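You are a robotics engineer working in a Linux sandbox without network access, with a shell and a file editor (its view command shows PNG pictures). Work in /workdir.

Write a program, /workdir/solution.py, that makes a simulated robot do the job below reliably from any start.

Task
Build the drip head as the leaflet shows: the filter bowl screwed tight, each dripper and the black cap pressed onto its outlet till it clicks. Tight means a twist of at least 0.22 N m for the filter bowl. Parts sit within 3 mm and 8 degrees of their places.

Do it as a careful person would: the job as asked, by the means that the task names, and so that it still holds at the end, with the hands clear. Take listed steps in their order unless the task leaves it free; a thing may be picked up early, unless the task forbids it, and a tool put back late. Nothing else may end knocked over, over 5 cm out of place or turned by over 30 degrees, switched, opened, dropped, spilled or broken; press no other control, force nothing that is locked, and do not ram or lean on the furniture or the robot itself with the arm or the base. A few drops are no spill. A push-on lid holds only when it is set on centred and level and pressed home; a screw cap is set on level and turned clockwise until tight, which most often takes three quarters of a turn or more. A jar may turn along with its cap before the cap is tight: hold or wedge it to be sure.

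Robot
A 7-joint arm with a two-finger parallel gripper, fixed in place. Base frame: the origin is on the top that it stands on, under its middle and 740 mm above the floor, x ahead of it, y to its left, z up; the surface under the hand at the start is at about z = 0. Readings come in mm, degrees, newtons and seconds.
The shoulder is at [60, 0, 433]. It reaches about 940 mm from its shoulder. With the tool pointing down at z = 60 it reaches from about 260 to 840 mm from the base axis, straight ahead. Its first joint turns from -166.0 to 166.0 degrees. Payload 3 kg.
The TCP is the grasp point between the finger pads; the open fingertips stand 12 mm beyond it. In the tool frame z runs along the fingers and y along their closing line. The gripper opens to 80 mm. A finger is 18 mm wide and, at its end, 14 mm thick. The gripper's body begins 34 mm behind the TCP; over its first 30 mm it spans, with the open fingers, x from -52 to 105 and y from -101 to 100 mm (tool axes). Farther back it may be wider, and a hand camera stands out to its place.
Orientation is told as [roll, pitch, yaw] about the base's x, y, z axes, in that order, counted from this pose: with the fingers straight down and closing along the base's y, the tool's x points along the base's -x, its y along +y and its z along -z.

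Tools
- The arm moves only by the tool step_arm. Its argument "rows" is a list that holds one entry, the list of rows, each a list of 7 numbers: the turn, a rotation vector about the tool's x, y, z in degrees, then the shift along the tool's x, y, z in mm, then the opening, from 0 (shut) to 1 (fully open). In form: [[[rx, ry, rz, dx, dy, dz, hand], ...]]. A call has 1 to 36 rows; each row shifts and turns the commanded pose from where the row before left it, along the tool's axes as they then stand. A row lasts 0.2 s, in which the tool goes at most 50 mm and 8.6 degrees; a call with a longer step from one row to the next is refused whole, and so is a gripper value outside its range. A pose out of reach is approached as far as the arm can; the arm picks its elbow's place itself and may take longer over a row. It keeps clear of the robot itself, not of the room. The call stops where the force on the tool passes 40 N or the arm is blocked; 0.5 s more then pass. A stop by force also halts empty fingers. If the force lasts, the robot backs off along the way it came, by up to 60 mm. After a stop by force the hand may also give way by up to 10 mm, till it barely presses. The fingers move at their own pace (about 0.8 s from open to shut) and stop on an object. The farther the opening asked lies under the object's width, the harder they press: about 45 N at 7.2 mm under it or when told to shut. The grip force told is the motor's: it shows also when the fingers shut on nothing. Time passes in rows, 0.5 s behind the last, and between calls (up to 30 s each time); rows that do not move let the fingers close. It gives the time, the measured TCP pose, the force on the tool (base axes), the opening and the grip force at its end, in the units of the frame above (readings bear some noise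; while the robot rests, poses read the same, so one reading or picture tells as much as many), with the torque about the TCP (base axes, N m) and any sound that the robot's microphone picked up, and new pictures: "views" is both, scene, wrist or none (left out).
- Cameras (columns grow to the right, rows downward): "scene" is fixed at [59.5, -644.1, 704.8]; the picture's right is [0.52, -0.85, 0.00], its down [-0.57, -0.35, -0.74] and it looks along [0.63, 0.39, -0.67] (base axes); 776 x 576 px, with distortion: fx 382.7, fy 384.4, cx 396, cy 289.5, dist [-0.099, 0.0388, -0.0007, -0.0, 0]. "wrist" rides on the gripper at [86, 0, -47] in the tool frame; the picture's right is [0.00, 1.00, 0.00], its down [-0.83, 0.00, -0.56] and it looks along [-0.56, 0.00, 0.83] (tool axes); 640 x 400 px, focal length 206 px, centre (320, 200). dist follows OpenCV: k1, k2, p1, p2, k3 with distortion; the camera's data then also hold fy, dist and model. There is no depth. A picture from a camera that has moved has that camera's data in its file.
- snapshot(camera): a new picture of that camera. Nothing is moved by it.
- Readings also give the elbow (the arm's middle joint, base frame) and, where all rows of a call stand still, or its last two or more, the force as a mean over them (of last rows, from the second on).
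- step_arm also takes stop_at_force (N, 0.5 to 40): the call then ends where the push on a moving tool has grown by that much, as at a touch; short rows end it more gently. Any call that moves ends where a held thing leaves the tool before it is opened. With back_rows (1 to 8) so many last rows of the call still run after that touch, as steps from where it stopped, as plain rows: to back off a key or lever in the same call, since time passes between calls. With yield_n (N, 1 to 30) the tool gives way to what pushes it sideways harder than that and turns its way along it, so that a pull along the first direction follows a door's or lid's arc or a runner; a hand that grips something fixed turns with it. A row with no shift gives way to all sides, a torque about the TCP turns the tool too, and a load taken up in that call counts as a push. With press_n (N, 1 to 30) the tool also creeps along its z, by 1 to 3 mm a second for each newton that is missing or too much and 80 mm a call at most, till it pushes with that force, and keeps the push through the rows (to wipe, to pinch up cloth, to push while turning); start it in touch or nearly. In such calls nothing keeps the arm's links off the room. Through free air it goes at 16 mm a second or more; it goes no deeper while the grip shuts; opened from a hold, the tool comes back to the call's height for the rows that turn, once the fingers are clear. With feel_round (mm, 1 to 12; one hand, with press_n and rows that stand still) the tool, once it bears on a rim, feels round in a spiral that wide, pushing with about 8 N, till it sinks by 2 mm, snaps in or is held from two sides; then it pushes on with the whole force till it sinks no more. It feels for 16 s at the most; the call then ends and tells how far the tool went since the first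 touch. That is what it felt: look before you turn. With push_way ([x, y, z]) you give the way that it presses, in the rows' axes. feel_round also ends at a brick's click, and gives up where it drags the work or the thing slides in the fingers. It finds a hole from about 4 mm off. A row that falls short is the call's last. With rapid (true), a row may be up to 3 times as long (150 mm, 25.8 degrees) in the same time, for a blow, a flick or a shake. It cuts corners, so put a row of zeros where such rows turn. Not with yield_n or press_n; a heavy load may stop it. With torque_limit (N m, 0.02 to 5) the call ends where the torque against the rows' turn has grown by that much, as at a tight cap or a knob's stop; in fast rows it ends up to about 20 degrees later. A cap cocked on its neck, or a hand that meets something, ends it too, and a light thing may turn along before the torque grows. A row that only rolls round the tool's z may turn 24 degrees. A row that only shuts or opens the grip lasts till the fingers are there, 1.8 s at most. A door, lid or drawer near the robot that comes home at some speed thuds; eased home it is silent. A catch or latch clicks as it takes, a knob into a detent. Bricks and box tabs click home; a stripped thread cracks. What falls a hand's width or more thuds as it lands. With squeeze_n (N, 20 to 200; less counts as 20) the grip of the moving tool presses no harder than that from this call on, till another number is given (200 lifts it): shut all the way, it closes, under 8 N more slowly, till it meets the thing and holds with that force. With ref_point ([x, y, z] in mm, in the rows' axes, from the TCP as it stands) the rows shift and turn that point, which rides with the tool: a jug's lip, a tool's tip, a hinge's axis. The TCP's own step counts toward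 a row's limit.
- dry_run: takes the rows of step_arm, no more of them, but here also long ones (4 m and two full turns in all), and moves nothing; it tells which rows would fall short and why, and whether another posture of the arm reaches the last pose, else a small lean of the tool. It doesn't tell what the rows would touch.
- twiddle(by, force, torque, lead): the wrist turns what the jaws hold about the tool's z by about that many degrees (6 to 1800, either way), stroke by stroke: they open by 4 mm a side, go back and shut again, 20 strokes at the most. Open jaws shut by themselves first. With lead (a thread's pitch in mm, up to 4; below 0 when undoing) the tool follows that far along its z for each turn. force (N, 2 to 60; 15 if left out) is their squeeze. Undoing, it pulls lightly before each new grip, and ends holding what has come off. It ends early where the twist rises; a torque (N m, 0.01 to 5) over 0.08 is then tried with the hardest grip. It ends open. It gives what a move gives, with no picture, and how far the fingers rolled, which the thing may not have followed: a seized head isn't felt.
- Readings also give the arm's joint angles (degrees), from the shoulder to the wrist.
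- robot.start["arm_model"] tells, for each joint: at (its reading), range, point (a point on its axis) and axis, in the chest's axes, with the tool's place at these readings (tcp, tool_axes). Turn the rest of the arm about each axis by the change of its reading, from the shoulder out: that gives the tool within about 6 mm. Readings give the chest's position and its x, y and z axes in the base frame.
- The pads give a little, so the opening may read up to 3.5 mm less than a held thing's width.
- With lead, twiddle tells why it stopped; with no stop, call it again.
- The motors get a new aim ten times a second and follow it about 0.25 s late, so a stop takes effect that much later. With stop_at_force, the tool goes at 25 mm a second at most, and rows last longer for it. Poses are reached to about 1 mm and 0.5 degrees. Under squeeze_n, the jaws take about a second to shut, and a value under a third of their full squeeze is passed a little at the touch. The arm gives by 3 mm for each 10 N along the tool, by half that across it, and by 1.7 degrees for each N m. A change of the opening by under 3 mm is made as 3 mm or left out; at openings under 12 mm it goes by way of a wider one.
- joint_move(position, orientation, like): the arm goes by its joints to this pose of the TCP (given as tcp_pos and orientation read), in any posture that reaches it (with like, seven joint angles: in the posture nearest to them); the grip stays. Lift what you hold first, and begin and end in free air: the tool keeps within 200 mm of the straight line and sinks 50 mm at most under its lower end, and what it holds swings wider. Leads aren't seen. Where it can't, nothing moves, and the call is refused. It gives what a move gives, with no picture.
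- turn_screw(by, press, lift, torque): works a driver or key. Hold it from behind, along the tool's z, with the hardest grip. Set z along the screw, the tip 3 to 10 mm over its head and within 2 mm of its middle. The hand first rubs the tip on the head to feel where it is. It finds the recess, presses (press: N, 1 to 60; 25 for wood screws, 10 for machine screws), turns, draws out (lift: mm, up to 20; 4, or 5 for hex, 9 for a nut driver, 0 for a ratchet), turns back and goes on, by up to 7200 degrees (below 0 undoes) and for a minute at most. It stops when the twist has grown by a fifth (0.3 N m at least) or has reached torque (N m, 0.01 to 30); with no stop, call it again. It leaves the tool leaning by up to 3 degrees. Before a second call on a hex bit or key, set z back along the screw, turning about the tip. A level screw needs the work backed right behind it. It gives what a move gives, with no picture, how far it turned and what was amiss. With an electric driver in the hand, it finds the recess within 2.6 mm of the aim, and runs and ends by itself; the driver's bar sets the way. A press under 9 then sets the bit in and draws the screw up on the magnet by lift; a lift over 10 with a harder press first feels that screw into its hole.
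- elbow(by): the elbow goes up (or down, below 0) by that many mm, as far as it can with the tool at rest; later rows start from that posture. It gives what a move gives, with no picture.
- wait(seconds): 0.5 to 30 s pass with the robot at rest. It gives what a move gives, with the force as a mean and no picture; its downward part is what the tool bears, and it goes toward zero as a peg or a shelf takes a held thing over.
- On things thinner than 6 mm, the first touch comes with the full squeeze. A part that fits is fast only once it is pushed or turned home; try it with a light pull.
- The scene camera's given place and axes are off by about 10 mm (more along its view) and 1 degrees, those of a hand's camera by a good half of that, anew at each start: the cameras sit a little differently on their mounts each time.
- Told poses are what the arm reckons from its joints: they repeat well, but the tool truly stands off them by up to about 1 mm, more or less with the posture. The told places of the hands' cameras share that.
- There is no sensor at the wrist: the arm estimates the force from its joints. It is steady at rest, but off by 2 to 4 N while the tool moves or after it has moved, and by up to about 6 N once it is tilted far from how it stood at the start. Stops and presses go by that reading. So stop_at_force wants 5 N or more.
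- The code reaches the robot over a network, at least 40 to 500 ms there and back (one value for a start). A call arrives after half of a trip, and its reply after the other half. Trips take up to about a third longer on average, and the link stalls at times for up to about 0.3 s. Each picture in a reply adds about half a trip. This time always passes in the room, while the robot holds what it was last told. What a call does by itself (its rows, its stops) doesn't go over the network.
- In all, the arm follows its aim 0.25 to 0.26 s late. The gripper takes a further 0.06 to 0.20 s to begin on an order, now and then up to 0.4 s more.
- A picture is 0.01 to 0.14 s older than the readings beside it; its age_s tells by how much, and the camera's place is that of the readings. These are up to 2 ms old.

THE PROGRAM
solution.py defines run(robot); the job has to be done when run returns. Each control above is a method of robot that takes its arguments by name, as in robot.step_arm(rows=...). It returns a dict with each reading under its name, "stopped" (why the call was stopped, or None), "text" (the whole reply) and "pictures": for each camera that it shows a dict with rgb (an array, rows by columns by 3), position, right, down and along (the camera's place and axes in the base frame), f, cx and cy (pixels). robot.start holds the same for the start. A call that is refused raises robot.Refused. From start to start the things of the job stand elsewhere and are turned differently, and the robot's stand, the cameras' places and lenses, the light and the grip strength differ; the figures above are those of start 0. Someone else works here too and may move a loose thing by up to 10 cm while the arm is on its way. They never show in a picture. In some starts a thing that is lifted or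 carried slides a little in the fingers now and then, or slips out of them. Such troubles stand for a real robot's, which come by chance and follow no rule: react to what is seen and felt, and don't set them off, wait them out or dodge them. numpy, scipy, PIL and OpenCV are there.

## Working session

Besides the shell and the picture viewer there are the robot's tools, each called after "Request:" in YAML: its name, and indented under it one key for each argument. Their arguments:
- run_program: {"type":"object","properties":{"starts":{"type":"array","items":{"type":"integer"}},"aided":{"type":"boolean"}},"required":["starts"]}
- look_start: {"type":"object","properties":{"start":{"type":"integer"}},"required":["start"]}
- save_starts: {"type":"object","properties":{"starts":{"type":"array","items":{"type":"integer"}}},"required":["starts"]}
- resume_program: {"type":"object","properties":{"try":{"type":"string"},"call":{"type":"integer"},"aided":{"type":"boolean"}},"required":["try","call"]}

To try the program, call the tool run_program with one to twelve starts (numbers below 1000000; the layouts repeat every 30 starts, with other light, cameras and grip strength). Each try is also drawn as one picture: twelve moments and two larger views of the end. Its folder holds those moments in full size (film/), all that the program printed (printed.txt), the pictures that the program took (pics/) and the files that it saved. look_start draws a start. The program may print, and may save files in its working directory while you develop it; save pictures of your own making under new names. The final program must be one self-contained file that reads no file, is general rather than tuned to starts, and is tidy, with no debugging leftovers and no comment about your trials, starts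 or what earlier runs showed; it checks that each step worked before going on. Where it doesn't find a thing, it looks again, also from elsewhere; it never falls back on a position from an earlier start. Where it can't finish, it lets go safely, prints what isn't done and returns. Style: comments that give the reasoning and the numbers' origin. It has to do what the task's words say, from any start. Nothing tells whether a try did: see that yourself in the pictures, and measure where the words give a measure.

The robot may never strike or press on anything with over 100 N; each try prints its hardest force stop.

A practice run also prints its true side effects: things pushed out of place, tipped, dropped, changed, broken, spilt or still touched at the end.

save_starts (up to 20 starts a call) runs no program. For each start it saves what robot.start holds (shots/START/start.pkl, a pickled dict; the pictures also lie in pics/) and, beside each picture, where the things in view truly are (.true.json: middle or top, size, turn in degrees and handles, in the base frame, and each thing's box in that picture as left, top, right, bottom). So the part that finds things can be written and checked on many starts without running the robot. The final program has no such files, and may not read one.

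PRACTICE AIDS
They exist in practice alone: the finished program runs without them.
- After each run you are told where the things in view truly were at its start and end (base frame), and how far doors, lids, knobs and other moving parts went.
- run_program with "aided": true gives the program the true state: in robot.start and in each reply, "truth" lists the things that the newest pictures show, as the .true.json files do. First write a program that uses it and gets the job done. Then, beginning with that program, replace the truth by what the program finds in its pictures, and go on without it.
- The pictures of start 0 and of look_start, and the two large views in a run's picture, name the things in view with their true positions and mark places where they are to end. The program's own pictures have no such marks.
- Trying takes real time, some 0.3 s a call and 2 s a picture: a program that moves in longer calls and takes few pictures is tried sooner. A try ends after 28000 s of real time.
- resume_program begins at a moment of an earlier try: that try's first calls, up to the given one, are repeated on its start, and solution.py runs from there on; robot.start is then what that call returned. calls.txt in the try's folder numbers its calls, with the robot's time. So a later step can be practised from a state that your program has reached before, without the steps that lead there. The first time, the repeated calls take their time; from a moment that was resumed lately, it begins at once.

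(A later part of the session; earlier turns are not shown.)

```bash
cd /workdir && cat src/e_plan.py
```

```text
# ---------------------------------------------------------------------------------------------- planning

def width(kind):
    """The width of a part where it is gripped. The soft gasket stays round only if taken by its wall."""
    radius = SHAPES[kind][1 if kind == "bowl" else 0][0]
    return radius - GASKET_BORE if kind == "gasket" else 2 * radius


def lowest_tcp(tilt):
    """The height at which a tilted hand, by its fingertips, camera or clamp, comes to 1 mm off the bench."""
    t = np.radians(tilt)
    corners = np.array([(-9, FINGERTIP), (9, FINGERTIP), (-52, -45), (95, -48), (105, -62)])
    return 1.0 + np.max([z * np.cos(t) - x * np.sin(t) for x, z in corners], axis=0)


def yaws_at(point, step=15.0):
    """The hand's yaws that the last joint allows at a place."""
    return bearing(point - SHOULDER) + np.arange(-105.0, 200.0, step)


def poses_at(point, yaws, tilts):
    turns = grid(yaws, tilts)
    return np.hstack([np.tile(point, (len(turns), 1)), turns])


def in_tool(part, pose):
    """The part in the frame of the tool that grips it there."""
    axes = tool_axes(pose)
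    return Part(part.kind, (part.foot - pose[:3]) @ axes, part.axis @ axes)


def in_base(held, pose):
    axes = tool_axes(pose)
    return Part(held.kind, axes @ held.foot + pose[:3], axes @ held.axis)


def part_spheres(part):
    points = np.vstack(part.rims(10) + [part.middle + circle(part.axis, 10) * part.shape[0][0]])
    return np.column_stack([points, np.zeros(len(points))])


def effort(start, goals):
    """A rough measure of the way between poses, in mm."""
    change = abs(goals - start)
    return np.linalg.norm(change[..., :3], axis=-1) + 2 * change[..., 3] + 2 * change[..., 4]


def penalty(room):
    """Costs rise steeply as the room shrinks; under 1.5 mm, the error of the model, a pose is ruled out."""
    return np.where(room > 1.5, (200 / np.clip(room, 1.5, 20) - 10) * [0.4, 1, 1, 0.6], np.inf).sum(axis=-1)


def cheapest(costs, extra, batch=150, most=3000):
    """The index and the total of the cheapest candidate. `extra(indices)` gives the costs that take long
    to compute; they are asked for only while they can matter."""
    order = np.argsort(costs)[:most]
    best, least = None, np.inf
    for indices in (order[start:start + batch] for start in range(0, len(order), batch)):
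        if costs[indices[0]] >= least - 1:
            break
        totals = costs[indices] + extra(indices)
        if totals.min() < least:
            best, least = indices[totals.argmin()], totals.min()
    return best, least


def line(start, goal, step=20.0):
    return np.linspace(start, goal, int(effort(start, goal) / step) + 2)


def find_route(bench, start, goal, gap, ignore=None, held=None):
    """Waypoints from one free pose to another: straight up, across, straight down. The hand turns either
    on the way or at one place of it. Low routes come first, as a part that slips then falls least."""
    x = bench.manifold.to_local((start[:3] + goal[:3]) / 2)[0]
    open_bench = bench.manifold.to_base([np.clip(x, -50, 300), -90, 0])
    ways = [[start, goal]]
    for place, keep in itertools.product((start[:3], goal[:3], (start[:3] + goal[:3]) / 2, open_bench), (1, 0)):
        ways.append([start, *(np.array([*place, end[3], end[4] * keep]) for end in (start, goal)), goal])
    routes = [(way, max(start[2], goal[2]) + lift) for way in ways for lift in (0, 20, 45, 80, 130, 200, 300)]
    routes = [np.array([start, *([*pose[:2], level, *pose[3:]] for pose in way), goal]) for way, level in routes]
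    routes.sort(key=lambda route: effort(route[:-1], route[1:]).sum() + (0 if held is None else 4) * route[1, 2])
    ends = bench.room(np.array([start, goal]), gap, ignore, held)
    best, most = None, 0.0
    for route in routes:
        poses = np.vstack([line(a, b) for a, b in zip(route, route[1:])])
        # Near its ends a route cannot have more room than they have.
        wanted = np.min([room - 1 + effort(end, poses)[:, None] / 12 for room, end in zip(ends, (start, goal))], axis=0)
        spare = (bench.room(poses, gap, ignore, held) - np.minimum(wanted, [16, 16, 16, 8])).min()
        if spare >= 0:
            return route[1:]
        if best is None or spare > most:
            best, most = route, spare
    if most < -10:
        raise Trouble("no clear route")
    return best[1:]


def find_lookout(bench, start, point, gap, distance, avoid=()):
    """A pose whose camera sees `point` from steeply above, past the fingers, and not from a place to avoid."""
    leans = [UP] + [unit(UP + heading(angle) * 0.4) for angle in np.arange(0.0, 360.0, 60.0)]
    eyes = np.array([point + lean * distance * farther for lean in leans for farther in (1.0, 1.3, 1.7)])
    poses = np.vstack([poses_at(eye, yaws_at(point, 30.0), (-15, 0, 15, 30)) for eye in eyes])
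    eyes, axes = poses[:, :3].copy(), tool_axes(poses)
    poses[:, :3] -= axes @ CAMERA_PLACE
    sight = unit(point - eyes)
    right, down, _ = np.einsum("ni,nij->jn", sight, axes @ CAMERA_AXES)
    screened = nearest(bench.fixtures() + bench.sheets(), point + (eyes - point)[:, None] * np.linspace(0.1, 1, 16)[:, None])
    costs = (effort(start, poses) / 40 + np.linalg.norm(eyes - point, axis=1) / 8 + 100 * (1 + sight[:, 2])
             + 20 * np.hypot(right, down + 0.2) + 40 * (screened.min(axis=1) < 12)
             + 100 * sum(np.linalg.norm(eyes - place, axis=1) < 60 for place in avoid))
    costs[(down < -0.6) | (down > 0.1)] = np.inf
    index, _ = cheapest(costs, lambda i: 2 * penalty(bench.room(poses[i], gap) - 10))
    if index is None:
        raise Trouble("no place to look from")
    return poses[index]


@dataclass
class Move:
    """One pick and one set-down."""
    grasp: np.ndarray
    gap: float
    put: np.ndarray
    cost: float
    mounts: bool = False
    square: bool = True     # the jaws come square to the part's axis


def openings(kind):
    """Openings for the approach with their costs: the wider, the more error is forgiven."""
    return [(width(kind) + (9 if kind == "gasket" else 14), 0.0), (width(kind) + 7, 12.0)]


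def grasp_costs(bench, part, grasps, gaps=None):
    """The cost of each grasp, and its best opening."""
    gaps = gaps or openings(part.kind)
    palm = HAND[:, :3] @ tool_axes(grasps).transpose(0, 2, 1) + grasps[:, None, :3]
    touching = nearest(part_solids(part), palm, HAND[:, 3]).min(axis=1, initial=PLENTY) < 3
    costs = np.array([penalty(bench.room(grasps, gap, part)) + np.where(touching, np.inf, cost) for gap, cost in gaps])
    return costs.min(axis=0), np.array([gap for gap, _ in gaps])[costs.argmin(axis=0)]


def grip_height(kind):
    """How far from its foot a part is gripped. The fingertips then stay off the manifold, and the palm,
    34 mm behind the TCP, off the part. The gasket stands proud of the fingertips, so that the neck can take it."""
    return {"gasket": FINGERTIP + 1.8, "screen": 46.0, "bowl": 54.0}.get(kind, 16.0)


def grips_round(kind, point, yaws, tilts):
    """Poses that hold an upright part whose axis passes through `point`."""
    poses = poses_at(point, yaws, tilts)
    if kind == "gasket":
        poses = np.vstack([poses, poses])
        sides = np.repeat([-1, 1], len(poses) // 2)[:, None]
        poses[:, :3] += sides * heading(poses[:, 3] + 90) * (GASKET_BORE + width(kind) / 2)
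    return poses


def upright_grasps(bench, part):
    """Grasps of a part that stands on either end."""
    height = part.middle[2] - part.grip_length / 2 + grip_height(part.kind)
    yaws, tilts = yaws_at(part.foot), (0, 10, -10, 20, -20, 30, -30, 40)
    if part.kind == "gasket":       # so shallow a grip bears little tilt
        yaws, tilts = yaws_at(part.foot, 5.0), (0, 4, 8)
    grasps = grips_round(part.kind, [*part.middle[:2], height], yaws, tilts)
    grasps[:, 2] = np.maximum(height, lowest_tcp(grasps[:, 4]))
    return grasps[grasps[:, 2] < height + 3]


def plan_mount(bench, start, part, seat):
    """Takes an upright part to its seat, with the one tilt that suits both places best."""
    grasps = upright_grasps(bench, part)
    if part.kind == "bowl":         # it is screwed on about the fingers' axis
        grasps = grasps[grasps[:, 4] == 0]
    elif part.kind == "gasket":     # it is let go at the top of the neck
        seat = seat + UP * (NECK_TOP + 3 - DECK)
    costs, gaps = grasp_costs(bench, part, grasps)
    puts = grips_round(part.kind, seat + UP * grip_height(part.kind), yaws_at(seat), np.unique(grasps[:, 4]))
    put_costs = penalty(bench.room(puts, width(part.kind) + 10, part) + [3, 0, 0, 0])
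    put_costs -= np.min(put_costs, initial=1e3)
    sides = [((poses[:, :3] - foot) * heading(poses[:, 3] + 90)).sum(axis=1)
             for poses, foot in ((grasps, part.middle), (puts, seat))]
    alike = (grasps[:, None, 4] == puts[:, 4]) & (abs(sides[0][:, None] - sides[1]) < 1)
    totals = ((costs + effort(start, grasps) / 100 + abs(grasps[:, 4]) * 0.4)[:, None] + put_costs
              + effort(grasps[:, None], puts) / 50 + np.where(alike, 0, np.inf))
    i, j = np.unravel_index(totals.argmin(), totals.shape)
    return Move(grasps[i], gaps[i], puts[j], totals[i, j], mounts=True)


def free_spots(bench, part):
    """Places to set a part down, with their costs: far from other things and from the bench's edge, in easy
    reach, and near where it is."""
    spots = bench.manifold.to_base(grid(range(-140, 420, 28), range(-225, -50, 25), (0,)))
    clear = np.full(len(spots), 100.0)
    for solid in bench.obstacles(part):
        clear = np.minimum(clear, solid.distance(spots + UP * 8) - part.shape[0][0])
    edge = bench.inside(spots) - part.shape[0][0]
    reach = np.hypot(*(spots - SHOULDER)[:, :2].T)
    costs = (np.maximum(60 - clear, 0) / 2 + np.maximum(90 - edge, 0) / 3 + np.maximum(reach - 660, 0) / 8
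             + np.linalg.norm(spots - part.middle, axis=1) / 40)
    good = np.flatnonzero((clear > 20) & (edge > 35) & (reach < 745))
    good = good[np.argsort(costs[good])]
    return spots[good], costs[good]


def set_down(held, spot, yaw, tilt):
    """The pose that sets the held part on the bench at `spot`, and the height from which it is left to fall."""
    pose = np.array([0, 0, 0, yaw, tilt], float)
    part = in_base(held, pose)
    pose[:3] = resting(part.kind, spot, part.axis).foot - part.foot
    fall = max(lowest_tcp(tilt) - pose[2], 0)
    return raised(pose, fall), fall


def plan_put(bench, part, grasp, tilts, spots, spot_costs, yaws=None):
    """The cheapest set-down among the spots for each (tilt, cost); `yaws` may name one yaw for each spot."""
    held = in_tool(part, grasp)
    puts, costs = [], []
    for tilt, cost in tilts:
        over_origin, fall = set_down(held, np.zeros(3), 0.0, tilt)
        if yaws is None:
            index, turn = grid(range(len(spots)), np.arange(-105.0, 200.0, 20.0)).T
            index = index.astype(int)
            yaw = bearing(spots[index] - SHOULDER) + turn
        else:
            index, yaw = np.tile(np.arange(len(spots)), 3), np.concatenate([yaws - 360, yaws, yaws + 360])
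        place = spots[index] + heading(yaw) * over_origin[0] + heading(yaw + 90) * over_origin[1] + UP * over_origin[2]
        puts.append(np.column_stack([place, yaw, np.full(len(yaw), tilt)]))
        costs.append(spot_costs[index] + cost + 3 * fall + effort(grasp, puts[-1]) / 60)
    puts, costs = np.vstack(puts), np.concatenate(costs)
    costs[arm_spheres(puts, tool_axes(puts))[2] < 5] = np.inf
    index, cost = cheapest(costs, lambda i: penalty(bench.room(puts[i], width(part.kind) + 10, part) - 2))
    return (None if index is None else puts[index]), cost


def lying_grasps(part, along, tilts, skews=(0.0,)):
    """Grasps of a lying part, `along` its axis from the foot, with the jaws square to it but for a skew."""
    point = part.foot + part.axis * along
    yaws = (bearing(part.axis) + np.arange(-540.0, 541.0, 180.0)[:, None] + skews).ravel()
    grasps = poses_at(point, yaws[abs(yaws - bearing(point - SHOULDER) - 45) < 170], tilts)
    grasps[:, 2] = np.maximum(point[2], lowest_tcp(grasps[:, 4]))
    return grasps[grasps[:, 2] < point[2] + 7]


def raising_grasps(part):
    """Grasps with the wrist leaning over the part's top end, from which it can be turned upright."""
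    grasps = lying_grasps(part, grip_height(part.kind) + 0.5, (35, 40, 45, 50, -34, -40))
    return grasps[heading(grasps[:, 3]) @ part.axis * grasps[:, 4] > 0]


def turned_tilts(part, grasp, goal):
    """Tilts that bring the part's axis to within 20 degrees of the elevation `goal`, with their costs; a part
    that leans less than that settles by itself. A tall one tips over sooner."""
    tilts = np.arange(-54.0, 53.0, 2.0)
    axis = tool_axes(poses_at(np.zeros(3), [0.0], tilts)) @ in_tool(part, grasp).axis
    lean = abs(np.degrees(np.arcsin(np.clip(axis[:, 2], -1, 1))) - goal) * part.grip_length / width(part.kind)
    costs = lean * 0.7 + np.maximum(tilts - 46, 0) + 3 * np.maximum(lowest_tcp(tilts) - grip_height(part.kind), 0)
    return [(tilts[i], lean[i] * 0.7) for i in np.argsort(costs)[:5:2] if lean[i] < 20]


def plan_turn(bench, start, part, grasps, goal):
    """Picks a part and sets it down with its axis at the elevation `goal`."""
    best = Move(None, 0, None, np.inf)
    spots, spot_costs = free_spots(bench, part)
    if len(grasps) and len(spots):
        costs, gaps = grasp_costs(bench, part, grasps)
        costs = costs + effort(start, grasps) / 100
        for i in np.argsort(costs)[:5]:
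            tilts = turned_tilts(part, grasps[i], goal)
            if tilts and costs[i] < best.cost:
                put, cost = plan_put(bench, part, grasps[i], tilts, spots[:40], spot_costs[:40])
                if costs[i] + cost < best.cost:
                    best = Move(grasps[i], gaps[i], put, costs[i] + cost)
    return best


def plan_shift(bench, start, part):
    """Carries a part that is cramped, far away or badly turned to where the next move will be easy."""
    best = Move(None, 0, None, np.inf)
    spots, spot_costs = free_spots(bench, part)
    yaws = None
    if abs(part.axis[2]) > 0.5:
        grasps = upright_grasps(bench, part)
        costs, gaps = grasp_costs(bench, part, grasps)
    else:
        # Jaws that come askew turn the part square or take it by its ends; either serves to move it.
        skews = (0.0,) if part.grip_length > 30 else (0.0, -15.0, 15.0, -30.0, 30.0, 90.0, 75.0, 105.0, 45.0, -45.0)
        along = part.grip_length / 2 + 2
        grasps = lying_grasps(part, along, (0, 10, -10, 20, -20, 30, -30, 38, 45), skews)
        skew = abs(wrap(2 * (grasps[:, 3] - bearing(part.axis))) / 2)
        costs, gaps = grasp_costs(bench, part, grasps)
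        askew = skew > 20
        if askew.any():
            costs[askew], gaps[askew] = grasp_costs(bench, part, grasps[askew], [(46.0, 0.0), (40.0, 12.0)])
        costs += np.interp(skew, (0, 15, 30, 45, 75, 90), (0, 12, 40, 80, 60, 50))
        spots, spot_costs, yaws = raising_places(bench, part, spots[:30], spot_costs[:30])
    costs = costs + effort(start, grasps) / 100 + abs(grasps[:, 4]) * 0.2
    for i in np.argsort(costs)[:4]:
        if costs[i] < best.cost and len(spots):
            turn = None if yaws is None else wrap(yaws + 90 * np.round((grasps[i, 3] - bearing(part.axis)) / 90))
            put, cost = plan_put(bench, part, grasps[i], [(grasps[i, 4], 0.0)], spots, spot_costs, turn)
            if costs[i] + cost < best.cost:
                best = Move(grasps[i], gaps[i], put, costs[i] + cost, square=False)
    return best


def raising_places(bench, part, spots, spot_costs):
    """Spots and headings at which a lying part can be taken to raise it, even if it ends 10 degrees off."""
    headings = np.arange(0.0, 360.0, 10.0)
    places, costs = [], []
    for spot, spot_cost in zip(spots, spot_costs):
        yaws = bearing(spot - SHOULDER) + 45 + wrap(headings - bearing(spot - SHOULDER) - 45)
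        grasps = poses_at(spot + UP * max(part.middle[2], lowest_tcp(45.0)), yaws, (45,))
        grasps[:, :3] += heading(yaws) * (grip_height(part.kind) - part.grip_length / 2)
        room = bench.room(grasps, width(part.kind) + 14, part)
        cost = penalty(np.min([room, np.roll(room, 1), np.roll(room, -1)], axis=0) - 3) + spot_cost
        places += [(*spot, angle) for angle in headings[np.isfinite(cost)]]
        costs += list(cost[np.isfinite(cost)])
    places = np.reshape(places, (-1, 4))
    return places[:, :3], np.array(costs), places[:, 3]


def plan_move(bench, start, part, seat, shifts):
    """The next move for a part. A detour counts as 35, and more with each one already made."""
    if part.upright:
        move = plan_mount(bench, start, part, seat)
    elif part.axis[2] < -0.5:
        move = plan_turn(bench, start, part, upright_grasps(bench, part), 0.0)
    else:
        move = plan_turn(bench, start, part, raising_grasps(part), 90.0)
    detour = 35.0 * (1 + 2 * shifts)
    if move.cost > detour + 15:
        shift = plan_shift(bench, start, part)
        if shift.cost + detour < move.cost:
            move = shift
    if not np.isfinite(move.cost):
        raise Trouble(f"no way to take the {part.kind} part")
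    return move


def stroke_range(bench, point):
    """The yaws between which the hand can screw at `point`: a third of a turn if there is room."""
    yaws = yaws_at(point, 10.0)
    costs = penalty(np.maximum(bench.room(poses_at(point, yaws, (0,)), 60.0), [PLENTY, 0, 0, 0]))
    costs += abs(yaws - yaws.mean()) / 50
    spans = [(costs[i:i + count + 1].max() + 60 / count, yaws[i + count], yaws[i])
             for count in (12, 9, 6, 4) for i in range(len(yaws) - count)]
    return min(spans)[1:]
```

```bash
cd /workdir && cat src/f_arm.py
```

```text
# ------------------------------------------------------------------------------------------------ motion

STILL = [0.0] * 6


class Arm:
    """Moves the tool through poses [x, y, z, yaw, tilt]. The yaw is not wrapped, so that it tells how far
    the last joint is wound."""

    def __init__(self, robot):
        self.robot = robot
        self.opening, self.snaps = 80.0, 0
        self.note(robot.start)

    def note(self, reply):
        self.reply = reply
        self.axes = Rotation.from_euler("xyz", reply["orientation"], degrees=True).as_matrix() * [-1, 1, -1]
        tcp = np.array(reply["tcp_pos"], float)
        near = bearing(tcp - SHOULDER) - reply["joint angles"][6]
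        yaw = near + wrap(bearing(self.axes[:, 1]) - 90 - near)
        self.pose = np.array([*tcp, yaw, np.degrees(np.arcsin(self.axes[2, 0]))])
        self.gap = reply["finger_gap"]
        self.snaps += "snap" in reply["text"].partition("heard:")[2]
        return reply

    def rows(self, waypoints, step):
        """Rows of at most `step` mm and 7 degrees, with a pause at each corner, as the arm lags 0.25 s."""
        rows, pose, place, axes = [], self.pose, self.pose[:3], self.axes
        for goal in waypoints:
            change = goal - pose
            count = int(max(np.linalg.norm(change[:3]) / step, abs(change[3:]).sum() / 7) + 0.999)
            if rows and effort(pose, goal) > 1:
                rows.append(STILL)
            for target in np.linspace(pose, goal, count + 1)[1:] if effort(pose, goal) > 1 or not rows else []:
                turn = Rotation.from_matrix(axes.T @ tool_axes(target)).as_rotvec(degrees=True)
                rows.append([*turn, *((target[:3] - place) @ axes)])
                pose, place, axes = target, target[:3], tool_axes(target)
        return rows or [STILL]

    def run(self, rows, **options):
        rows = [[float(value) for value in (*row, self.opening / 80)] for row in rows]
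        for start in range(0, len(rows), 36):
            if self.note(self.robot.step_arm(rows=[rows[start:start + 36]], **options))["stopped"]:
                break
        return self.reply

    def move(self, *waypoints, step=40.0):
        """A move through free air; anything that cuts it short is trouble."""
        self.run(self.rows(waypoints, step) + [STILL] * 2)
        if self.reply["stopped"] or effort(self.pose, waypoints[-1]) > 15:
            raise Trouble(f"the move ended early: {self.reply['stopped']}")

    def lift(self, by):
        """Straight up, from a touch or a press."""
        self.run(self.rows([raised(self.pose, by)], 25.0) + [STILL])

    def settle(self, goal, within=0.6):
        """Each move misses by a few tenths of a millimetre at random; shifts again till it is close."""
        for _ in range(5):
            if np.linalg.norm(goal[:3] - self.pose[:3]) < within:
                break
            self.run([[0, 0, 0, *((goal[:3] - self.pose[:3]) @ self.axes * 0.8)], STILL])

    def feel(self, goal, force, step=5.0):
        """Moves slowly towards `goal`; tells whether something stopped it."""
        return bool(self.run(self.rows([goal], step), stop_at_force=force)["stopped"])

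    def press(self, force, turns=(0, 0), **options):
        """Pushes straight down, while the hand rolls clockwise by the `turns`."""
        self.run([[0, 0, turn, 0, 0, 0] for turn in turns], press_n=force, push_way=list(-self.axes[2]), **options)

    def grip(self, opening, **options):
        self.opening = float(np.clip(opening, 0, 80))
        self.run([STILL], **options)

    def follow(self, route, step):
        """Turning the hand swings the elbow aside, by about 0.6 mm a degree. The model of the arm has it at
        the top, so it is put back there after every 60 degrees."""
        waypoints = []
        for start, goal in zip([self.pose, *route], route):
            for pose in np.linspace(start, goal, int(abs(goal[3] - start[3]) / 60) + 2)[1:]:
                if waypoints and abs(pose[3] - self.pose[3]) > 62:
                    self.move(*waypoints, step=step)
                    self.raise_elbow()
                    waypoints = []
                waypoints.append(pose)
        self.move(*waypoints, step=step)
        self.raise_elbow()

    def raise_elbow(self):
        left = unit(np.cross(UP, self.pose[:3] - HAND_LENGTH * self.axes[:, 2] - SHOULDER))
        if abs((self.reply["elbow"] - SHOULDER) @ left) > 60:
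            self.note(self.robot.elbow(by=100))
```

```bash
cd /workdir && cat src/g_job.py
```

```text
# ----------------------------------------------------------------------------------------------- the job

class Job:
    SAFE_HEIGHT = 450.0     # over the leaflets and the sign board

    def __init__(self, robot):
        self.robot, self.arm, self.lens = robot, Arm(robot), Lens()
        self.bench = self.order = self.held = None
        self.last_seen = {}

    def view(self):
        return View(self.robot.snapshot(camera="wrist")["pictures"]["wrist"], self.arm.gap, self.lens)

    def look(self):
        view = self.view()
        self.bench.observe(view)
        self.bench.carve([view])
        return view

    def travel(self, goal, ignore=None):
        held = None if self.held is None else part_spheres(self.held)
        route = find_route(self.bench, self.arm.pose, goal, max(self.arm.gap, self.arm.opening), ignore, held)
        self.arm.follow(route, 40.0 if held is None else 30.0)

    # --- getting to know the bench

    def view_from_above(self, place, yaw):
        turn = bearing(place - SHOULDER) + 45
        self.arm.move(np.array([*place[:2], self.SAFE_HEIGHT, turn + wrap(yaw - turn), 15.0]))
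        return self.view()

    def find_bench(self):
        """Sweeps along the bench, looking down and back, till the manifold and its leaflet are found."""
        self.arm.move(raised(self.arm.pose, max(self.SAFE_HEIGHT - self.arm.pose[2], 0)))
        for radius, angle in itertools.product((660, 560, 740), (30, 0, 60, -30, 90)):
            views = [self.view_from_above(heading(float(angle)) * radius, angle + 180.0)]
            manifold, agreed = find_manifold(views[0])
            if agreed < 120:
                continue
            for x, turn in ((110, 90), (300, 60), (0, 60)):
                views.append(self.view_from_above(manifold.to_base([x, -50, 0]), manifold.yaw + turn))
                again, agreed = find_manifold(views[-1])
                if x == 110 and agreed > 200:
                    views, manifold = views[1:], again
                manifold, agreed = fit_manifold(views, manifold, (6, 4, 3, 2), True)
            for view in views:
                view.develop()
            leaflets = find_leaflets(views, manifold)
            if agreed > 170 * len(views) and leaflets:
                self.lens.gains = paper_gains(views[0], leaflets[0])
                self.bench = Bench(manifold, leaflets)
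                return views
        raise Trouble("the manifold and its leaflet were not found")

    def survey(self):
        """Views from all round tell the camera's mount apart from the manifold's place."""
        views, bench = self.find_bench(), self.bench
        stations = ((115, -45, 225, 90, -30), (270, -70, 170, 90, 10), (20, -70, 170, 90, 10), (110, -30, 140, 0, 10),
                    (40, -30, 130, -90, 25), (220, -30, 130, -90, 25), (120, -40, 150, -160, 10))
        for x, y, z, turn, tilt in stations:
            place = bench.manifold.to_base([x, y, z])
            middle = bearing(place - SHOULDER) + 45
            pose = np.array([*place, middle + wrap(bench.manifold.yaw + turn - middle), tilt])
            options = np.array([pose + [*(bench.manifold.axes[:, 1] * -back + UP * up), swing, 0]
                                for back, up, swing in itertools.product((0, 40), (0, 40, 100), (0, 25, -25, 50))])
            costs = effort(pose, options) / 10 + penalty(bench.room(options, 80.0) - 10)
            if np.isfinite(costs.min()):
                self.travel(options[costs.argmin()])
                views.append(self.view())
                bench.manifold, _ = fit_manifold(views, bench.manifold, (4, 2), True)
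        bench.manifold, _ = fit_manifold(views, bench.manifold, (2, 1.5), True)
        for view in views:
            view.develop()
        bench.leaflets = [fit_leaflet(views, leaflet, (4, 2))[0] for leaflet in bench.leaflets]
        bench.find_outline(views)
        for view in views:
            bench.observe(view)
        bench.carve(views)
        self.order = self.read_order(views)

    def read_order(self, views):
        """The drawings are small, so only a close view from the front is trusted with their colours."""
        leaflet = self.bench.leaflets[0]
        panels = sheet_points(leaflet, -100.0, 78.0)
        for across, back in ((-100, 230), (-60, 200), (-130, 260), (-100, 300)):
            for view in sorted(views, key=lambda view: -pixels_per_mm(view, panels)):
                order = read_leaflet(view, leaflet) if pixels_per_mm(view, panels) > 0.6 else None
                if order and all(order.count(kind) == KIT[kind] for kind in order):
                    return order
            place = leaflet.to_base([across, -back + 86, 180])
            poses = poses_at(place, [yaw for yaw in yaws_at(place) if abs(wrap(yaw - leaflet.yaw - 90)) < 25], (-30, -15))
            self.travel(poses[penalty(self.bench.room(poses, self.arm.gap)).argmin()])
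            views = [self.view()]
        raise Trouble("the leaflet could not be read")

    # --- handling one part

    def locate(self, kind):
        """A loose part of that kind, as seen just now from close above. While none is known, the bench is
        searched: first where a part was last seen or lost, then from one end to the other."""
        tried = []
        sweep = self.bench.manifold.to_base([(120, -130, 0), (-110, -170, 0), (340, -150, 0),
                                             (110, 40, 0), (-110, 0, 0), (330, 30, 0)])
        sweep = itertools.cycle(([self.last_seen[kind]] if kind in self.last_seen else []) + list(sweep))
        for _ in range(16):
            known = [part for part in self.bench.loose if part.kind == kind]
            if known:
                point, distance = max(known, key=trust).middle, 170.0
                self.last_seen[kind] = point
            else:
                point, distance = next(sweep) * [1, 1, 0], 240.0
            self.travel(find_lookout(self.bench, self.arm.pose, point, self.arm.gap, distance, tried))
            view = self.look()
            tried.append(view.place)
            for part in self.bench.loose:
                if (part.kind == kind and part.match > 0.65 and trust_in(view, part) > 0.75
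                        and in_sight(view, part, view.fingers())):
                    return part
        raise Trouble(f"the {kind} part was not found")

    def pick(self, part, move):
        self.arm.grip(move.gap)
        self.travel(raised(move.grasp, 45))
        view = self.view()
        hidden = view.fingers() | self.bench.backdrop(view)
        now, _ = refine(view, part, shifted_on_bench, [2, 2, 5], hidden)
        match, _ = agreement(view, now, view.likeness(part.kind), np.float32(~hidden))
        self.note("hover", fmt(part), fmt(now), round(match, 2))
        if match < 0.5:
            self.bench.observe(view)
            raise Trouble(f"the {part.kind} part has moved")
        grasp = move.grasp + [*(now.middle - part.middle), 0, 0]
        self.arm.move(raised(grasp, 22))
        touched = self.arm.feel(grasp, 10.0, 4.0)
        if self.arm.pose[2] > grasp[2] + 3:
            raise Trouble(f"the hand met something over the {part.kind} part")
        if part.kind == "gasket" and not touched:
            self.arm.settle(grasp, 0.45)
        self.arm.grip(0.0, squeeze_n=20.0 if part.kind in ("screen", "gasket") else 45.0)
        if not -5 < self.arm.gap - width(part.kind) < (3 if move.square else 15):
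            self.arm.grip(move.gap)
            raise Trouble(f"the {part.kind} part is not in the grip")
        self.bench.loose.remove(part)
        self.held = in_tool(now, self.arm.pose)
        self.arm.lift(20)
        self.check_grip()

    def check_grip(self):
        if self.arm.gap < width(self.held.kind) - 4:
            raise Trouble(f"the {self.held.kind} part slipped out")

    def release(self, lift=50.0):
        self.check_grip()
        part, self.held = in_base(self.held, self.arm.pose), None
        self.last_seen[part.kind] = part.middle
        self.arm.grip(max(self.arm.gap, width(part.kind)) + 10)
        self.arm.lift(lift)
        return part

    def put(self, pose):
        self.travel(raised(pose, 20))
        self.view()
        self.arm.move(raised(pose, 8))
        self.arm.feel(raised(pose, -0.5), 7.0, 1.5)
        part = self.release()
        axis = UP if part.axis[2] > 0.7 else lying_axis(part.kind, bearing(part.axis))
        self.bench.loose.append(resting(part.kind, part.middle, axis))

    def recover(self):
        """After trouble: back up from whatever was touched, and set down what is still held."""
        self.arm.lift(40)
        if self.held is not None:
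            part = in_base(self.held, self.arm.pose)
            self.last_seen[part.kind] = part.middle
            if self.arm.gap > width(part.kind) - 4:
                put, _ = plan_put(self.bench, part, self.arm.pose, [(self.arm.pose[4], 0.0)],
                                  *free_spots(self.bench, part))
                if put is None:
                    raise Trouble("no room to set the part down")
                self.put(put)
            self.held = None
        self.arm.grip(max(self.arm.opening, 20.0))

    # --- fitting the parts

    def pose_for(self, foot, yaw):
        """The pose with that yaw in which the held part stands upright with its foot there."""
        tilt = np.degrees(np.arctan2(self.held.axis[0], -self.held.axis[2]))
        pose = np.array([0, 0, 0, yaw, tilt])
        pose[:3] = foot - in_base(self.held, pose).foot
        return pose

    def look_at_hold(self):
        """Fits the held part in a picture: it may have turned or slid between the pads."""
        self.check_grip()
        view = self.view()

        def moved(part, values):
            turn = Rotation.from_rotvec(view.tool_axes @ values[3:], degrees=True)
            return Part(part.kind, view.tcp + turn.apply(part.foot - view.tcp) + view.tool_axes @ values[:3],
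                        turn.apply(part.axis))

        spread = [1.5, 0.5, 1.0, 2, 3, 6] if self.held.kind == "gasket" else [0.5, 0.1, 0.7, 0.1, 1.5, 0.1]
        part, share = refine(view, in_base(self.held, self.arm.pose), moved, spread, view.fingers(2), (6, 4, 2, 1.5))
        self.note("hold", self.held.foot.round(1), self.held.axis.round(3), "->", in_tool(part, self.arm.pose).foot.round(1), in_tool(part, self.arm.pose).axis.round(3), round(share, 2))
        self.held = in_tool(part, self.arm.pose)
        return view

    def align(self, seat, yaw):
        """Brings the held part's foot to `seat`, a point in the manifold's frame. Part and manifold are fitted
        in the same picture, so the errors of camera and arm cancel."""
        self.travel(self.pose_for(self.bench.manifold.to_base(seat) + UP * 8, yaw))
        for _ in range(4):
            view = self.look_at_hold()
            part = in_base(self.held, self.arm.pose)
            solids = [solid.corners() for other in self.bench.loose + self.bench.fitted for solid in part_solids(other)]
            frame, agreed = fit_manifold([view], self.bench.manifold, (3, 2), False, view.paint(solids + part.rims(), 2))
            goal = self.pose_for(frame.to_base(seat), yaw)
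            self.note("align", (frame.origin - self.bench.manifold.origin).round(1), agreed, (goal - self.arm.pose).round(1))
            if effort(self.arm.pose, goal) < 4:
                goal[3:] = self.arm.pose[3:]
                goal[:3] += frame.to_base(seat) - in_base(self.held, goal).foot
                self.arm.settle(goal, 0.45)
                self.robot.mark(self, "hover_%s_%d" % (self.held.kind, seat[0]))
                return frame
            self.arm.move(goal)
        raise Trouble("the part does not stay put in the grip")

    def foot_height(self):
        return in_base(self.held, self.arm.pose).foot[2]

    def seat_gasket(self, seat, yaw):
        """The inner finger cannot follow the ring down the neck, so the ring is let go at its top. It may stick
        aslant, and the open fingers work it down, from two directions."""
        frame = self.align([0, 0, NECK_TOP + 3], yaw)
        self.arm.feel(raised(self.arm.pose, -6), 5.0, 1.0)
        self.view()
        self.release(25)
        self.view()
        opening = 2 * NECK_R + 5
        self.arm.grip(opening)
        poses = poses_at(frame.to_base([0, 0, DECK + 4 + FINGERTIP]), yaws_at(frame.origin), (0,))
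        costs = penalty(np.maximum(self.bench.room(poses, opening), [PLENTY, 0, 0, 0]))
        flat = 0
        for turn in (0, 90, 0, 90, 45, 135):
            askew = abs(wrap(2 * (poses[:, 3] - yaw - turn))) / 2
            pose = raised(poses[np.argmin(costs + askew + effort(self.arm.pose, poses) / 20)], 16)
            self.travel(pose)
            self.arm.settle(pose)
            for force in (10.0, 16.0):
                self.arm.press(force, turns=(0, 0, 3, 3, -3, -3, -3, -3, 3, 3, 0, 0))
                height = self.arm.pose[2] - FINGERTIP - DECK
                if height < 5.2:
                    break
            self.arm.lift(20)
            self.note("gasket height", round(height, 1))
            self.view()
            flat = flat + 1 if 2 < height < 5.2 else 0
            if flat == 2:
                return
            if height < 2:
                break
        raise Trouble("the gasket does not lie flat round the neck")

    def seat_screen(self, seat, yaw):
        self.align([0, 0, NECK_TOP + 4], yaw)
        self.arm.feel(raised(self.arm.pose, DECK - NECK_TOP - 7), 6.0, 1.5)
        self.note("screen foot", round(self.foot_height(), 1))
        if self.foot_height() > DECK + 5:
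            self.arm.press(8.0, feel_round=3.0)
        if self.foot_height() > DECK + 5:
            raise Trouble("the screen does not go onto its peg")
        self.release(45)

    def seat_bowl(self, seat, _):
        """Sets the bowl on over the screen and screws it down in strokes."""
        first, last = stroke_range(self.bench, self.bench.manifold.to_base(seat) + UP * grip_height("bowl"))
        self.align([0, 0, DECK + SHAPES["screen"][0][2] + 6], first)
        self.arm.feel(raised(self.arm.pose, NECK_TOP + 6 - self.foot_height()), 10.0, 5.0)
        self.arm.feel(raised(self.arm.pose, -12), 6.0, 1.5)
        self.note("bowl foot", round(self.foot_height(), 1))
        self.check_grip()
        if self.foot_height() > NECK_TOP + 8:
            raise Trouble("the bowl does not go over the screen")
        start, turned, squeeze, tight = raised(self.arm.pose, -6), 0.0, 20.0, 0
        self.arm.grip(0.0, squeeze_n=squeeze)
        self.held = None
        while tight < 2:
            if turned > 2200:
                raise Trouble("the bowl does not get tight")
            before = self.arm.pose[3]
            count = max(int((before - last) / 10 + 0.5), 1)
            self.arm.press(4.0, turns=[10] * count + [0, 0], torque_limit=0.35)
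            turned += before - self.arm.pose[3]
            self.arm.run([STILL] * 2)
            self.note("turned", round(turned), self.arm.reply["ft_torque"][2], self.arm.pose[2])
            tight = tight + 1 if self.arm.reply["ft_torque"][2] > 0.3 else 0
            if tight == 1 or self.arm.pose[3] < last + 15:
                self.arm.grip(width("bowl") + 10)
                self.arm.move(start)
                self.arm.grip(0.0, squeeze_n=squeeze + 10 * (turned > 1400) + 10 * (turned > 1700))
        self.arm.grip(width("bowl") + 10)
        self.arm.lift(45)

    def seat_outlet(self, seat, yaw):
        self.align([*seat[:2], BARB_TOP + 4], yaw)
        self.arm.snaps = 0
        self.arm.press(27.0, feel_round=3.0)
        self.note("outlet foot", round(self.foot_height(), 1), self.arm.snaps)
        if not self.arm.snaps and self.foot_height() < DECK + 6:
            self.arm.press(30.0, turns=[0] * 10)
        if not self.arm.snaps:
            raise Trouble(f"the {self.held.kind} part did not click")
        self.release(40)

    def fit(self, kind, seat):
        """Takes a part to its seat, a point in the manifold's frame, by way of the bench where it has to."""
        seating = {"gasket": self.seat_gasket, "screen": self.seat_screen, "bowl": self.seat_bowl}
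        place, shifts, troubles = self.bench.manifold.to_base(seat), 0, []
        for _ in range(14):
            try:
                part = self.locate(kind)
                move = plan_move(self.bench, self.arm.pose, part, place, shifts)
                self.note("PLAN", fmt(part), ps(move.grasp), move.gap, ps(move.put), round(move.cost), move.mounts)
                self.pick(part, move)
                if move.mounts:
                    seating.get(kind, self.seat_outlet)(seat, move.put[3])
                    self.bench.fitted.append(Part(kind, place, UP))
                    return
                shifts += move.put[4] == move.grasp[4]
                self.put(move.put)
            except Trouble as trouble:
                self.note("TROUBLE", trouble)
                print("T:", trouble)
                troubles.append(str(trouble))
                self.recover()
                if troubles.count(troubles[-1]) > 2:
                    break
        raise Trouble(troubles[-1] if troubles else f"the {kind} part could not be stood up")

    def build(self):
        self.survey()
        self.note(*[fmt(p) for p in self.bench.loose])
        steps = [("gasket", (0, 0, DECK)), ("screen", (0, 0, DECK)), ("bowl", (0, 0, DECK + 4))]
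        for kind, seat in steps + [(kind, (x, 0, DECK)) for kind, x in zip(self.order, OUTLETS)]:
            self.robot.mark(self, "step%d" % len(self.bench.fitted))
            self.fit(kind, np.array(seat, float))

    def note(self, *words):
        self.robot.say(*words)
```

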